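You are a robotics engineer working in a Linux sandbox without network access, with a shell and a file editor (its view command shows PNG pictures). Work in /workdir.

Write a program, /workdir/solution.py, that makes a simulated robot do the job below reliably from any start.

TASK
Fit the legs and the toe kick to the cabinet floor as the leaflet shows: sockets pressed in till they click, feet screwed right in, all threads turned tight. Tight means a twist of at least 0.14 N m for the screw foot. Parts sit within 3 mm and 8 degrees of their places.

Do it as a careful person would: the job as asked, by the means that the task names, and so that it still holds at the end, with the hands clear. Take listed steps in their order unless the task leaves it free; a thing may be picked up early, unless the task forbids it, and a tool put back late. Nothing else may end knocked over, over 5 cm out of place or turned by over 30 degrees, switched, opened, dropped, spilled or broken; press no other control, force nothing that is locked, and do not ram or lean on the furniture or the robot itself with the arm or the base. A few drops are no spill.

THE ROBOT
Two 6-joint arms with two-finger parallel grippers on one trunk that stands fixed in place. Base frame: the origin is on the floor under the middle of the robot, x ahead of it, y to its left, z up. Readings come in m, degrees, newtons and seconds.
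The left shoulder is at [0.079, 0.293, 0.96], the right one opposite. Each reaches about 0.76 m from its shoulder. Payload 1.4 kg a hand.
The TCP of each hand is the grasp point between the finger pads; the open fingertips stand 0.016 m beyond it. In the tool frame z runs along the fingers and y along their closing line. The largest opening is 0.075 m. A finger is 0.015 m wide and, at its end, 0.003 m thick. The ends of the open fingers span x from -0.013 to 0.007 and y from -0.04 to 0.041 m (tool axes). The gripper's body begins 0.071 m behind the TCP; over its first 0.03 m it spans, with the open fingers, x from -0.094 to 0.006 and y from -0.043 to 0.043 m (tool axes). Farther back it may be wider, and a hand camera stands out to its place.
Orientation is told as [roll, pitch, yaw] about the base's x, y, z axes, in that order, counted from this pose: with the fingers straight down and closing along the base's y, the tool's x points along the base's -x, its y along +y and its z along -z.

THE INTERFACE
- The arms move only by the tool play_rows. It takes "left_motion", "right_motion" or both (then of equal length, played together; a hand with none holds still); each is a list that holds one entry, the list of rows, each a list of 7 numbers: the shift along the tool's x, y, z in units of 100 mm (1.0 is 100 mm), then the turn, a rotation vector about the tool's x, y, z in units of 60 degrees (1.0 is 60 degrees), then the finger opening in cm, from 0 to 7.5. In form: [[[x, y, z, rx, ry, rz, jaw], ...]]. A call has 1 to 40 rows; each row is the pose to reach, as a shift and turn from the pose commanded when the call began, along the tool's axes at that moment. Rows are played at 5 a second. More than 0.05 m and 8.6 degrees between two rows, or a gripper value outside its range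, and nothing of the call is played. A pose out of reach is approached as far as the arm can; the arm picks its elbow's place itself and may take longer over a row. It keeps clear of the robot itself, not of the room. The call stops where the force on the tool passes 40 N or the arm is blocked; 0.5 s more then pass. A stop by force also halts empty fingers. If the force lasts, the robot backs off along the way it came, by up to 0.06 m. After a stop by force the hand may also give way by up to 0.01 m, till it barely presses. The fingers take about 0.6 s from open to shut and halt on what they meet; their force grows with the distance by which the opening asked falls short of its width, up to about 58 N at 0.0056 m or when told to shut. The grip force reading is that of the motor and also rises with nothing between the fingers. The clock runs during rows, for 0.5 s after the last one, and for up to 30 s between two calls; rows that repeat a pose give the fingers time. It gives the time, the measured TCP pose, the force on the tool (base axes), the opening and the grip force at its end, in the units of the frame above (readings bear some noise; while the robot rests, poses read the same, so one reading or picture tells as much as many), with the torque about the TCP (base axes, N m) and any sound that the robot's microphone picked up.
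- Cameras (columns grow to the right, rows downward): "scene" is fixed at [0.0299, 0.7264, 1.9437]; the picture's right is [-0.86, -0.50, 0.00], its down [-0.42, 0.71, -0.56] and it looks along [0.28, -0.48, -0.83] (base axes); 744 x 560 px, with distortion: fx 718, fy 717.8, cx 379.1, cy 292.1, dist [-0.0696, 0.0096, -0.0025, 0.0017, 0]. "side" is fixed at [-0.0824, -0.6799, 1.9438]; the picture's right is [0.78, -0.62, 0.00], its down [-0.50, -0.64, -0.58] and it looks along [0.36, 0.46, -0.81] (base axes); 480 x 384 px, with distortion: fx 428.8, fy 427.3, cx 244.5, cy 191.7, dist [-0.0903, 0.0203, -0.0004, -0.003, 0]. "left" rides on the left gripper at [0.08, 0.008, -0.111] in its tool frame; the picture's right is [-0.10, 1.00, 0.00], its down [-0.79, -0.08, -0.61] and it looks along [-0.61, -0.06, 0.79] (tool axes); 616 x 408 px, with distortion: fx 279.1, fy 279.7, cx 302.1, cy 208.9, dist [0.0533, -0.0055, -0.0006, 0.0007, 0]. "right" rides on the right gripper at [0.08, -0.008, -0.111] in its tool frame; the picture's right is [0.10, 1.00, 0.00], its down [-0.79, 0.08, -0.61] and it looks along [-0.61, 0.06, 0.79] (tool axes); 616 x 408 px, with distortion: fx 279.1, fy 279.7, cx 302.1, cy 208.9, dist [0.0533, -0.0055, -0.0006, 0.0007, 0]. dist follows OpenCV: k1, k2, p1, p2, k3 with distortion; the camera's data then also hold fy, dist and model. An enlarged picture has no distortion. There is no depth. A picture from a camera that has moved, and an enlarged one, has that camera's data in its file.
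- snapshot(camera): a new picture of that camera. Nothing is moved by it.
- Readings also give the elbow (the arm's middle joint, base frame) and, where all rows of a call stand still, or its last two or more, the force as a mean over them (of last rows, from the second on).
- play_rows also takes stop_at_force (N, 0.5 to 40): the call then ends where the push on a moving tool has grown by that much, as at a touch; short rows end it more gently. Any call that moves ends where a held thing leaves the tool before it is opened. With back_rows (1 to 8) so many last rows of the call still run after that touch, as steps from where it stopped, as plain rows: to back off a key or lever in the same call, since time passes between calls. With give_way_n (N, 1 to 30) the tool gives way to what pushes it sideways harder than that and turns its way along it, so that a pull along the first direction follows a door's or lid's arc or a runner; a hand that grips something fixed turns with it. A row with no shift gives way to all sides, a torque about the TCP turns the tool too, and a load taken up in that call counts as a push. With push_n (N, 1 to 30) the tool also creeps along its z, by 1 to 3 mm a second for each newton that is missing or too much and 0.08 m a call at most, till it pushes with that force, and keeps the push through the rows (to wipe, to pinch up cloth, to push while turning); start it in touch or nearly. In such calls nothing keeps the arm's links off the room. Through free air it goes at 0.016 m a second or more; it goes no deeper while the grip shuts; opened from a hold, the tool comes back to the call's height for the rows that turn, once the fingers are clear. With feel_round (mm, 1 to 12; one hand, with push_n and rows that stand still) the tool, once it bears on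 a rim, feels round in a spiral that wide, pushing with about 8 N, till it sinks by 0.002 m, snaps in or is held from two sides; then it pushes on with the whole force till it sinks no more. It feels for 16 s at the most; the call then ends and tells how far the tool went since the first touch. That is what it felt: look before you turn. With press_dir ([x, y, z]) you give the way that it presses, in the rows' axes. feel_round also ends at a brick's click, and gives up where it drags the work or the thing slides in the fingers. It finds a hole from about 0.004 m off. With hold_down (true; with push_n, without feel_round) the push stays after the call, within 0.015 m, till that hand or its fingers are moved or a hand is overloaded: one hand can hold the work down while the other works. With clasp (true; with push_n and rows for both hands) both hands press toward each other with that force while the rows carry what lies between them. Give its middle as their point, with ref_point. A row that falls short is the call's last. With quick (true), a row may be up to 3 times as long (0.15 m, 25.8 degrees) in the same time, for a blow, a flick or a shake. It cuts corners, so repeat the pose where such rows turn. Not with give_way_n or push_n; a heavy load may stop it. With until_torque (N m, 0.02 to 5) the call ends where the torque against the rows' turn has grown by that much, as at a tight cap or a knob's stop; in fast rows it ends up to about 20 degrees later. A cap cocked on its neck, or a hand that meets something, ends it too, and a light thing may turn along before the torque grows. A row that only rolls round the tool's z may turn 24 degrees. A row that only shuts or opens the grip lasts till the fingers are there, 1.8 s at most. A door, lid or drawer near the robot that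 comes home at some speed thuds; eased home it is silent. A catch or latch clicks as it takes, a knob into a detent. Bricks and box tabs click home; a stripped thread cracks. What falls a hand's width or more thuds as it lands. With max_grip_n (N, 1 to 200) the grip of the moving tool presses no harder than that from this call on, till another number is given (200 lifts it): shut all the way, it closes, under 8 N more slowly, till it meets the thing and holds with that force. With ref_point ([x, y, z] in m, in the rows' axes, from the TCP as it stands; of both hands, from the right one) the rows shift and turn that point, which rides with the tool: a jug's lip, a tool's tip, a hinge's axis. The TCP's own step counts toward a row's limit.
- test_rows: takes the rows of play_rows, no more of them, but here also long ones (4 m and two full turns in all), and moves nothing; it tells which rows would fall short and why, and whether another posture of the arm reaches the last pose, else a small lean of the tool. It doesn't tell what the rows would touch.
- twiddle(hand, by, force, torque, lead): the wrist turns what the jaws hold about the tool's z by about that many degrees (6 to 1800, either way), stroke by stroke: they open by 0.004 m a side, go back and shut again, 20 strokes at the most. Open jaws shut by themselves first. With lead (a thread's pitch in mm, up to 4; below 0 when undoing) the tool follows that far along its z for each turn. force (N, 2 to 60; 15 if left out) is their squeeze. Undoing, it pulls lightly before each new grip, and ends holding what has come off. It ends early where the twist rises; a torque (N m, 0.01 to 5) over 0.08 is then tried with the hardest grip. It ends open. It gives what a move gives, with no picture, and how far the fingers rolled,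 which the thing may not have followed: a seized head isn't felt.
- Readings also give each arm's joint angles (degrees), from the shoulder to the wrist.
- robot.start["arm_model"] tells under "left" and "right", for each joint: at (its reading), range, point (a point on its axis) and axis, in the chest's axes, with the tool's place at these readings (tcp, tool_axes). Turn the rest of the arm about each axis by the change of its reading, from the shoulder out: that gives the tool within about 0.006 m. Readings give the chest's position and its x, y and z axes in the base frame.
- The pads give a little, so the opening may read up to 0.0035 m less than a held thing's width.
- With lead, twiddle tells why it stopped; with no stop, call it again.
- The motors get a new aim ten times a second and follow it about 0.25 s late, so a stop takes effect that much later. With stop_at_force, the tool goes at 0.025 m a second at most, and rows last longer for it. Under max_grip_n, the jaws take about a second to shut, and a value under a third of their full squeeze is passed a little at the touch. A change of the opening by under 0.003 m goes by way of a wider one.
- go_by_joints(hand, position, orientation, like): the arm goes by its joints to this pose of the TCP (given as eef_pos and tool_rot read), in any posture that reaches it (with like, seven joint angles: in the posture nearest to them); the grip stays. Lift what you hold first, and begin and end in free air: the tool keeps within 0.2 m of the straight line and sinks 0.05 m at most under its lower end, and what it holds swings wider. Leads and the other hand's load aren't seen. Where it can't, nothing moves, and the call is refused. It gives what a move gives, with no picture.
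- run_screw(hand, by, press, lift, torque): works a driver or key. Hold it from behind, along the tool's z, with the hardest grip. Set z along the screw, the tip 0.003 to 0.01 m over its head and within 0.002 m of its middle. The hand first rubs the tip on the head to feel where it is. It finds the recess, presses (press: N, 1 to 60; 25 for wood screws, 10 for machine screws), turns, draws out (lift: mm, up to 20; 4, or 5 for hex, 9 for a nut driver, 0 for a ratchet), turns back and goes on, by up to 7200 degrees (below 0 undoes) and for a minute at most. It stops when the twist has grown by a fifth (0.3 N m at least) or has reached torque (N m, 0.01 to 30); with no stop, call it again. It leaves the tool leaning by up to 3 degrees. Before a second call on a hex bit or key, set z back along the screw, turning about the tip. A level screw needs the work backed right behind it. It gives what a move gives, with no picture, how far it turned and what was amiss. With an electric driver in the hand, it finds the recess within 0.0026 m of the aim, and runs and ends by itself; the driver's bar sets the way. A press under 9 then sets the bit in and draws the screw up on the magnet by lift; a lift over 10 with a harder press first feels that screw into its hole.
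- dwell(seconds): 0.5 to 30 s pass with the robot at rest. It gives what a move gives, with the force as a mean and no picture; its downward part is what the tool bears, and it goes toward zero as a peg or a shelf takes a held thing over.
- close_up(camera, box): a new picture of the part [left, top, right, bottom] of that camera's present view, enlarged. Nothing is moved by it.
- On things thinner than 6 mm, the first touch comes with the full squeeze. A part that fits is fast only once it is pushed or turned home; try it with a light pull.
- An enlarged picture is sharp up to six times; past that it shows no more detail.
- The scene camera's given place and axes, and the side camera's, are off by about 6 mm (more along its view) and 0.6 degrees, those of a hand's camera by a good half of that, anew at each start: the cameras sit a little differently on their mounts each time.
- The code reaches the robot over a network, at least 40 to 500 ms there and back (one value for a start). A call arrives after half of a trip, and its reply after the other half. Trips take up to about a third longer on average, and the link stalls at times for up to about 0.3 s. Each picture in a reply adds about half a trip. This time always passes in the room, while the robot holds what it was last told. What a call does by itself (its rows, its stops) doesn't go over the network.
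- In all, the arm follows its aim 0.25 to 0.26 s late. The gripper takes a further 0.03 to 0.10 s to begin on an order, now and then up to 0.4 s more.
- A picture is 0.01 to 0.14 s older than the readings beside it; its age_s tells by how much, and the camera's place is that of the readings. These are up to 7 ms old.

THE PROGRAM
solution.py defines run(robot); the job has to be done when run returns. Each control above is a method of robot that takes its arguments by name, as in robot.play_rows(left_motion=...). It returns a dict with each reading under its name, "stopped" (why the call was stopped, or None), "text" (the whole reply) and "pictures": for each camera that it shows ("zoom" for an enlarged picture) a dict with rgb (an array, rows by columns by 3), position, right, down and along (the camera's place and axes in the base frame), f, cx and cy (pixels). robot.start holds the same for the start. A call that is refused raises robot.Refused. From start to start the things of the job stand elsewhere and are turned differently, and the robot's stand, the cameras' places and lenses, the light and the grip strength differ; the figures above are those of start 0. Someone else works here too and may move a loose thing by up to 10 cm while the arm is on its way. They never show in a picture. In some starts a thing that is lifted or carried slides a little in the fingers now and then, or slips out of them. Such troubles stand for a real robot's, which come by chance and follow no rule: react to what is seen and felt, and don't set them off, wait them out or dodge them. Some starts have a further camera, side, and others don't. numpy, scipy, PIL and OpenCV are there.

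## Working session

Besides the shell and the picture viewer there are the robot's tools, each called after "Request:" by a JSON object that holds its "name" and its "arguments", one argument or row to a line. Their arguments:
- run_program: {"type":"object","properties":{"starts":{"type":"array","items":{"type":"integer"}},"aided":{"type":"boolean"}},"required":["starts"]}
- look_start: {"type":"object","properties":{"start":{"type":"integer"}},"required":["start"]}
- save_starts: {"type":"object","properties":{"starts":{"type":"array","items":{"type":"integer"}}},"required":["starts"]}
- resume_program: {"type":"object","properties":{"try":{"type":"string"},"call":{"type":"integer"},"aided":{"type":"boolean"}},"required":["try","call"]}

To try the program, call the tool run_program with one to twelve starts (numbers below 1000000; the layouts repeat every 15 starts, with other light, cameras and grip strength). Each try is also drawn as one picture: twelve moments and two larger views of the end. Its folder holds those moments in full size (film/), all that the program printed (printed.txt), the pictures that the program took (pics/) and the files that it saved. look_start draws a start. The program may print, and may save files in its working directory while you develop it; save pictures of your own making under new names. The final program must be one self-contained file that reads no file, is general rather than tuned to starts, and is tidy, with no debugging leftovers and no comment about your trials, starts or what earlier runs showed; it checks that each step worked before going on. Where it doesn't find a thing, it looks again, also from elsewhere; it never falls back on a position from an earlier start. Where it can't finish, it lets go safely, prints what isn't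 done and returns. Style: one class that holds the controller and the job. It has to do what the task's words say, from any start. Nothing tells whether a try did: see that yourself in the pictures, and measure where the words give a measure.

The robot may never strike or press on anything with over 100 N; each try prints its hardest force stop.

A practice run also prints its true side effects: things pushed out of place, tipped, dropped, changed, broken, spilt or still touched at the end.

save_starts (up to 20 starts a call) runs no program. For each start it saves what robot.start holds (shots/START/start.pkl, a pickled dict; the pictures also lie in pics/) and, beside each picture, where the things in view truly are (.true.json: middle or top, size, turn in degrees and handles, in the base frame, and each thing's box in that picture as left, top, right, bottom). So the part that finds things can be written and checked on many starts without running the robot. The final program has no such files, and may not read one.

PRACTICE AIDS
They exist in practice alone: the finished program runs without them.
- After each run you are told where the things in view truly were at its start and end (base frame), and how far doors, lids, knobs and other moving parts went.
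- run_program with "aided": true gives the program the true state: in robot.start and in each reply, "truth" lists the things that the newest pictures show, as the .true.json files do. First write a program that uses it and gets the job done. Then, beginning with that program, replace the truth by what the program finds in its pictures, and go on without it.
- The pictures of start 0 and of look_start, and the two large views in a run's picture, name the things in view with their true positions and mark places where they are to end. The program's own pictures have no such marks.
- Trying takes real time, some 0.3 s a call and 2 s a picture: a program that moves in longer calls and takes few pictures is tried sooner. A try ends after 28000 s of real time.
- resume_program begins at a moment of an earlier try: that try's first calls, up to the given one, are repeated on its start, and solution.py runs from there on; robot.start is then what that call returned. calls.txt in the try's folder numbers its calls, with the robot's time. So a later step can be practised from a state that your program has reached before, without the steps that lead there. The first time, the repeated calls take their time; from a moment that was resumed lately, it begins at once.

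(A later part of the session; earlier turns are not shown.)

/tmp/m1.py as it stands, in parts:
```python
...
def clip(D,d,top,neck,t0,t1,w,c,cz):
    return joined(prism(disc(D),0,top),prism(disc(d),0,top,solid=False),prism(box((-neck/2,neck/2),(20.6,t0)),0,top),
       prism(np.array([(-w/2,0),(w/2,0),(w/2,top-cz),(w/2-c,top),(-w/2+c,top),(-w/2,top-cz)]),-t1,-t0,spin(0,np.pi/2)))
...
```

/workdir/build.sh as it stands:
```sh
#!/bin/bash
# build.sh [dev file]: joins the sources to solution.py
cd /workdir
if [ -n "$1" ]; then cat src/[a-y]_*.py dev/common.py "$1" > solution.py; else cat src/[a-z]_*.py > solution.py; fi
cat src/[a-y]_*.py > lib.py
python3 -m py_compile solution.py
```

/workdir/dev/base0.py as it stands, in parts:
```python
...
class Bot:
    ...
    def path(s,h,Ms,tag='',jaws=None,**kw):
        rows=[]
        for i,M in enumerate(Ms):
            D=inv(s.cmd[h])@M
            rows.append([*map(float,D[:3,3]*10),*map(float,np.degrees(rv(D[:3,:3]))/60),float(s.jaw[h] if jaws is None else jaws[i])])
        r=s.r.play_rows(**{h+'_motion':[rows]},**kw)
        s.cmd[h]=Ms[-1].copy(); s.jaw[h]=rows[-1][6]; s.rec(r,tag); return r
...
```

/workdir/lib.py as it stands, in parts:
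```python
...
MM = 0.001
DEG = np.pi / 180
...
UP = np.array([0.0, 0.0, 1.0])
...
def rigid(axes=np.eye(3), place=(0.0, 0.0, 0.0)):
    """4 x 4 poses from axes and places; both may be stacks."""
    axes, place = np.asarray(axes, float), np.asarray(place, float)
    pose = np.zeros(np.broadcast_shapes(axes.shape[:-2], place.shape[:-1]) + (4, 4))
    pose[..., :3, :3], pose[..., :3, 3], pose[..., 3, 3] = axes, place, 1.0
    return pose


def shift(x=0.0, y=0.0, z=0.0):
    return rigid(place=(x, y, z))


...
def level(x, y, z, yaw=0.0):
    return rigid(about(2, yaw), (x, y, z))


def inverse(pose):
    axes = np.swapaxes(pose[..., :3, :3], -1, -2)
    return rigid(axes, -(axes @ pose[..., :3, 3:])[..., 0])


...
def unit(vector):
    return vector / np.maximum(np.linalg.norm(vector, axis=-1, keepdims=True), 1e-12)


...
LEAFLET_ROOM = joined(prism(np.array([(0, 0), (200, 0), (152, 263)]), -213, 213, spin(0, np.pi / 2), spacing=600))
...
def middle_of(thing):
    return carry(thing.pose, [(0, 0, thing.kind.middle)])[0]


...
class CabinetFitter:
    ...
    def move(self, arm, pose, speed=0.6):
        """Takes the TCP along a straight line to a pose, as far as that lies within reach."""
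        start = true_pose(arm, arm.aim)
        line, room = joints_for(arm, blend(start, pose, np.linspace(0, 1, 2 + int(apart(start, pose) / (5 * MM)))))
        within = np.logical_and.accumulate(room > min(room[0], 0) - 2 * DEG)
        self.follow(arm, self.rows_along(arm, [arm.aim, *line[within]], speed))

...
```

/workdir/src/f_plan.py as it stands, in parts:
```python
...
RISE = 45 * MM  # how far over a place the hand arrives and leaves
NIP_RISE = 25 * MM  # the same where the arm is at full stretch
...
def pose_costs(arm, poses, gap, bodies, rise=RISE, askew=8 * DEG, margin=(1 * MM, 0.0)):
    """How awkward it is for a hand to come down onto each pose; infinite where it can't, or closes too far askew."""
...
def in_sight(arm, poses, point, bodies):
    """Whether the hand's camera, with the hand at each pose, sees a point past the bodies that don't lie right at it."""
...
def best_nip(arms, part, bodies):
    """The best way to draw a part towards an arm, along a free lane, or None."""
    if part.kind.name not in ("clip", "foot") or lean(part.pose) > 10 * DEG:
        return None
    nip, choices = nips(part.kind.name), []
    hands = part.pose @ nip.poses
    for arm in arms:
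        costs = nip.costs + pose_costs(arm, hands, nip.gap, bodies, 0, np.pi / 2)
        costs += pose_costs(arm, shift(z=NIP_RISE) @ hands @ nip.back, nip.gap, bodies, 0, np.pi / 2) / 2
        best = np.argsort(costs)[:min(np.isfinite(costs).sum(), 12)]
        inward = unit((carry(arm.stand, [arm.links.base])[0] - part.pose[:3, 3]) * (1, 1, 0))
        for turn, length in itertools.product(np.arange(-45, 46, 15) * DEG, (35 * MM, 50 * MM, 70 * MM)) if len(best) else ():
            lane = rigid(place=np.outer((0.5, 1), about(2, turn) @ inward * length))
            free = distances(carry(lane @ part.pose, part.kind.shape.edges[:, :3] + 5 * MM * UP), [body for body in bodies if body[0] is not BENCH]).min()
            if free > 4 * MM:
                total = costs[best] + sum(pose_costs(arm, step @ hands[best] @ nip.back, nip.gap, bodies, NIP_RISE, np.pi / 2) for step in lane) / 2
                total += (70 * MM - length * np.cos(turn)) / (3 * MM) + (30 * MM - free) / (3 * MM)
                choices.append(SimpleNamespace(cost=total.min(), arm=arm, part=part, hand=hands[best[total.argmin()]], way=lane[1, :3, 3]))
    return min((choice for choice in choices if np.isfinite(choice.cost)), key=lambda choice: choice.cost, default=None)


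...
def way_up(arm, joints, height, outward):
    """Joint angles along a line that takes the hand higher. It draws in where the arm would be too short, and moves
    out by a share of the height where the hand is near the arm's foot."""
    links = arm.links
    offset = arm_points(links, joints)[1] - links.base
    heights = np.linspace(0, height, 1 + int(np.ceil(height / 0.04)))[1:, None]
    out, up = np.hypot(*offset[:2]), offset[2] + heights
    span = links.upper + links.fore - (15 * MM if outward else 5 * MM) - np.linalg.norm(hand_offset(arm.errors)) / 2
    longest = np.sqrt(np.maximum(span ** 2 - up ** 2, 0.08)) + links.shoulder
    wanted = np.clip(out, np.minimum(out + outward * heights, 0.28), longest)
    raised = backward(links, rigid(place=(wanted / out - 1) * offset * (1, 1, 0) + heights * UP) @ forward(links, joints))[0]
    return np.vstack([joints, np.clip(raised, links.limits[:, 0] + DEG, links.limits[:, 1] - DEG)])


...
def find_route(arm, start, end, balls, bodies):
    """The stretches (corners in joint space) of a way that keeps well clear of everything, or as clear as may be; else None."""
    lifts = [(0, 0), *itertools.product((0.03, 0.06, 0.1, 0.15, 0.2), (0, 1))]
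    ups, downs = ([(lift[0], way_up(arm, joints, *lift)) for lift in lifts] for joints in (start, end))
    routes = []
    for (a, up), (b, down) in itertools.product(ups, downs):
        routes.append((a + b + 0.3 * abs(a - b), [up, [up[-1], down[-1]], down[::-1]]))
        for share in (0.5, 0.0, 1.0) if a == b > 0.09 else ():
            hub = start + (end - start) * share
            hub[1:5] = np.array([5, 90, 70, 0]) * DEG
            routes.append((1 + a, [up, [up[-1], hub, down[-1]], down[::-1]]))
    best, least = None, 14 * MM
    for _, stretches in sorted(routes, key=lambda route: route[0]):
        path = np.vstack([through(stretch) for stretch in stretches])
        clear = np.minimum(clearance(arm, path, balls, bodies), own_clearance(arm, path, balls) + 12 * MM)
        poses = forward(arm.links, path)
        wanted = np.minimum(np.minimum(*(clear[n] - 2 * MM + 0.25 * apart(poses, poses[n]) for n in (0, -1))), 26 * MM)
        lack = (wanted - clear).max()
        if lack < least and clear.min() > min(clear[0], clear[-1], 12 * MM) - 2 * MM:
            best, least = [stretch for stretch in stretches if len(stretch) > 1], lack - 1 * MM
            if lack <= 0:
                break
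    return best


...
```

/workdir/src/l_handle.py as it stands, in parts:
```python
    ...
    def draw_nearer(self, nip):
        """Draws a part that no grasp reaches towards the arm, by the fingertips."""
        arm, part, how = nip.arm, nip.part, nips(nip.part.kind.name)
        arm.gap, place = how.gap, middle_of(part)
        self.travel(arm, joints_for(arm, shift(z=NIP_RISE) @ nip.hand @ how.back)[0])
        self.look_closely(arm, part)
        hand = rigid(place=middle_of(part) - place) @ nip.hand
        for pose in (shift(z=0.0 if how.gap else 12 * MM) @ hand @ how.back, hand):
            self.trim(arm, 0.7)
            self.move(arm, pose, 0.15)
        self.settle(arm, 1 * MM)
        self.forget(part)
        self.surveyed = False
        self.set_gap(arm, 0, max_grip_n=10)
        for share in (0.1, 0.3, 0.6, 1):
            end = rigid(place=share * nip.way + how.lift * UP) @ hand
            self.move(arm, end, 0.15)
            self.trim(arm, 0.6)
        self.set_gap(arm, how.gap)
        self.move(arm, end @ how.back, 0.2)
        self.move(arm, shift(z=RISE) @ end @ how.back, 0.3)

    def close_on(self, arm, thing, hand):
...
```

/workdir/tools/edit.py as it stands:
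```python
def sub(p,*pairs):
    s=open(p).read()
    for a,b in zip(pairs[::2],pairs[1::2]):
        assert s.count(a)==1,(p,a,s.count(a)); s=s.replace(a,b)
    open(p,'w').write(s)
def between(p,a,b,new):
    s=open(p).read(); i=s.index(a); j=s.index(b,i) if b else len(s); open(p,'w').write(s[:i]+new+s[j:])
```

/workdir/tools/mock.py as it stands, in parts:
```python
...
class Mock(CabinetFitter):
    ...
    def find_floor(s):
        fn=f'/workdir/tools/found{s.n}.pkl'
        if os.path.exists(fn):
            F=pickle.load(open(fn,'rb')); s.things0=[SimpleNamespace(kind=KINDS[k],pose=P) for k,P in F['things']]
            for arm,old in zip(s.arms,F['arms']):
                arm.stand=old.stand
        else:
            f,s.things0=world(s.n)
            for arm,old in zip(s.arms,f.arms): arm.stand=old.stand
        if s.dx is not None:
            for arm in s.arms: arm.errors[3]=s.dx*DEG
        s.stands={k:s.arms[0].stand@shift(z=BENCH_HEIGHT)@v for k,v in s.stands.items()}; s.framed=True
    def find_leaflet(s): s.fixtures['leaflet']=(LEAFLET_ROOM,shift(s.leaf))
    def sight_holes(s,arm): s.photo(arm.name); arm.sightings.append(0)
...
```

View /workdir/runs/020_start37/pics/000_scene.png

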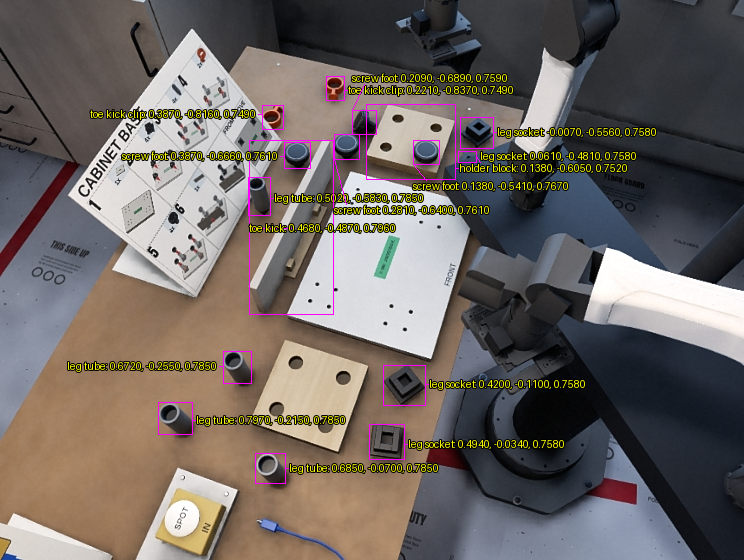

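```bash
cd /workdir && export OMP_NUM_THREADS=1 OPENBLAS_NUM_THREADS=1; python3 - <<'E'
import sys; sys.path.insert(0,'tools')
from edit import *
sub('src/f_plan.py','''    heights = np.linspace(0, height, 1 + int(np.ceil(height / 0.04)))[1:, None]
''','''    height = np.clip(0.38 - offset[2], 0, height)
    heights = np.linspace(0, height, 1 + int(np.ceil(height / 0.04)))[1:, None]
''','np.sqrt(np.maximum(span ** 2 - up ** 2, 0.08))','np.sqrt(span ** 2 - up ** 2)',
'best, least = None, 14 * MM','best, least = None, 18 * MM','min(clear[0], clear[-1], 12 * MM) - 2 * MM:','min(clear[0], clear[-1], 12 * MM) - 4 * MM:',
'''        costs += pose_costs(arm, shift(z=NIP_RISE) @ hands @ nip.back, nip.gap, bodies, 0, np.pi / 2) / 2
''','''        over = shift(z=NIP_RISE) @ hands @ nip.back
        costs += pose_costs(arm, over, nip.gap, bodies, 0, np.pi / 2) / 2
        costs[~in_sight(arm, over, middle_of(part), bodies)] = np.inf
''')
sub('src/l_handle.py','''        self.move(arm, end @ how.back, 0.2)
        self.move(arm, shift(z=RISE) @ end @ how.back, 0.3)
''','''        end = end @ how.back if how.gap else rigid(place=14 * MM * UP - 22 * MM * unit(nip.way)) @ end
        self.move(arm, end, 0.15)
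        self.move(arm, shift(z=RISE) @ end, 0.3)
''')
sub('tools/mock.py','''        if s.dx is not None:
''','''        if os.environ.get('SH'):
            B=inverse(level(*np.array(eval(os.environ['SH']))*(MM,MM,0,DEG)))
            for arm in s.arms: arm.stand=B@arm.stand
            for t in s.things0: t.pose=B@t.pose
            s.B=B
        if s.dx is not None:
''',"(LEAFLET_ROOM,shift(s.leaf))","(LEAFLET_ROOM,getattr(s,'B',np.eye(4))@shift(s.leaf))")
E
./build.sh; (timeout 500 python3 tools/mock.py 7 0 > /tmp/m1.txt 2>&1 & SH="(18,44,0,0)" timeout 500 python3 tools/mock.py 7 0 > /tmp/m2.txt 2>&1; wait; cat /tmp/m1.txt | sed 's/ *[0-9]* cpu [0-9]*//' | tr '\n' ';' ; echo; echo; cat /tmp/m2.txt | sed 's/ *[0-9]* cpu [0-9]*//' | tr '\n' ';')
```

```text
 Rsocket(-123,236)p0; leg0 p0; Rsocket(-125,347)p10; leg1 p10; Rsocket(-110,-378)p0; leg2 p0; Rsocket(-115,-276)p25; leg3 p25; Rtube(270,-35)p20; leg0 p20; Rtube(158,314)p35; leg1 p35; Rtube(37,454)p45; leg2 p45; Rtube(219,430)p70; down(30,285)t0; Rtube(30,285)p20; leg3 p20; Rclip(251,-424)p20; leg2 p20; Rclip(353,-274)p30; down(-75,0)t0; Rclip(-75,0)p5; leg3 p5; Rfoot(154,-236)p0; leg0 p0; screwR 180 p0; Rfoot(248,-174)p10; leg1 p10; screwR 180 p0; Rfoot(-17,-262)p1; leg2 p0; screwR 180 p0; Rfoot(147,-317)p16; leg3 p45; screwR 60 p0; Rtoe kick(186,18)p0; Rtoe kick(-134,-0)p0;The legs and the toe kick are fitted.;== 7 sim calls 466 pics 126 ;

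 Rsocket(-128,-422)p0; leg0 p0; Rsocket(-143,303)p10; leg1 p10; Rsocket(-141,192)p0; leg3 p0; Rsocket(-133,-320)p25; leg2 p25; Rtube(252,-79)p20; leg1 p20; Rtube(140,270)p35; leg0 p35; Rtube(19,410)p45; leg2 p45; Rtube(201,386)p70; down(0,255)t0; Rtube(0,255)p20; leg3 p20; Rclip(233,-468)p20; leg2 p20; Rclip(335,-318)p30; leg3 p30; Rfoot(136,-280)p0; leg1 p0; screwR 180 p0; Rfoot(230,-218)p10; leg0 p10; screwR 180 p5; Rfoot(-35,-306)p1; leg2 p0; screwR 180 p0; Rfoot(129,-361)p16; leg3 p45; screwR 180 p0; Rtoe kick(168,-26)p0; Rtoe kick(-134,-0)p0;The legs and the toe kick are fitted.;== 7 sim calls 393 pics 122 ;
```

```bash
cd /workdir; ls; wc -l src/*.py
```

```text
__pycache__
build.sh
dev
lib.py
old
pics
runs
shots
solution.py
src
start0
tools
   233 src/a_geometry.py
   128 src/b_camera.py
   199 src/c_shapes.py
    74 src/d_parts.py
   175 src/e_search.py
   279 src/f_plan.py
   275 src/j_control.py
   162 src/k_survey.py
   194 src/l_handle.py
   263 src/m_job.py
   244 src/n_kick.py
     4 src/z_run.py
  2230 total
```

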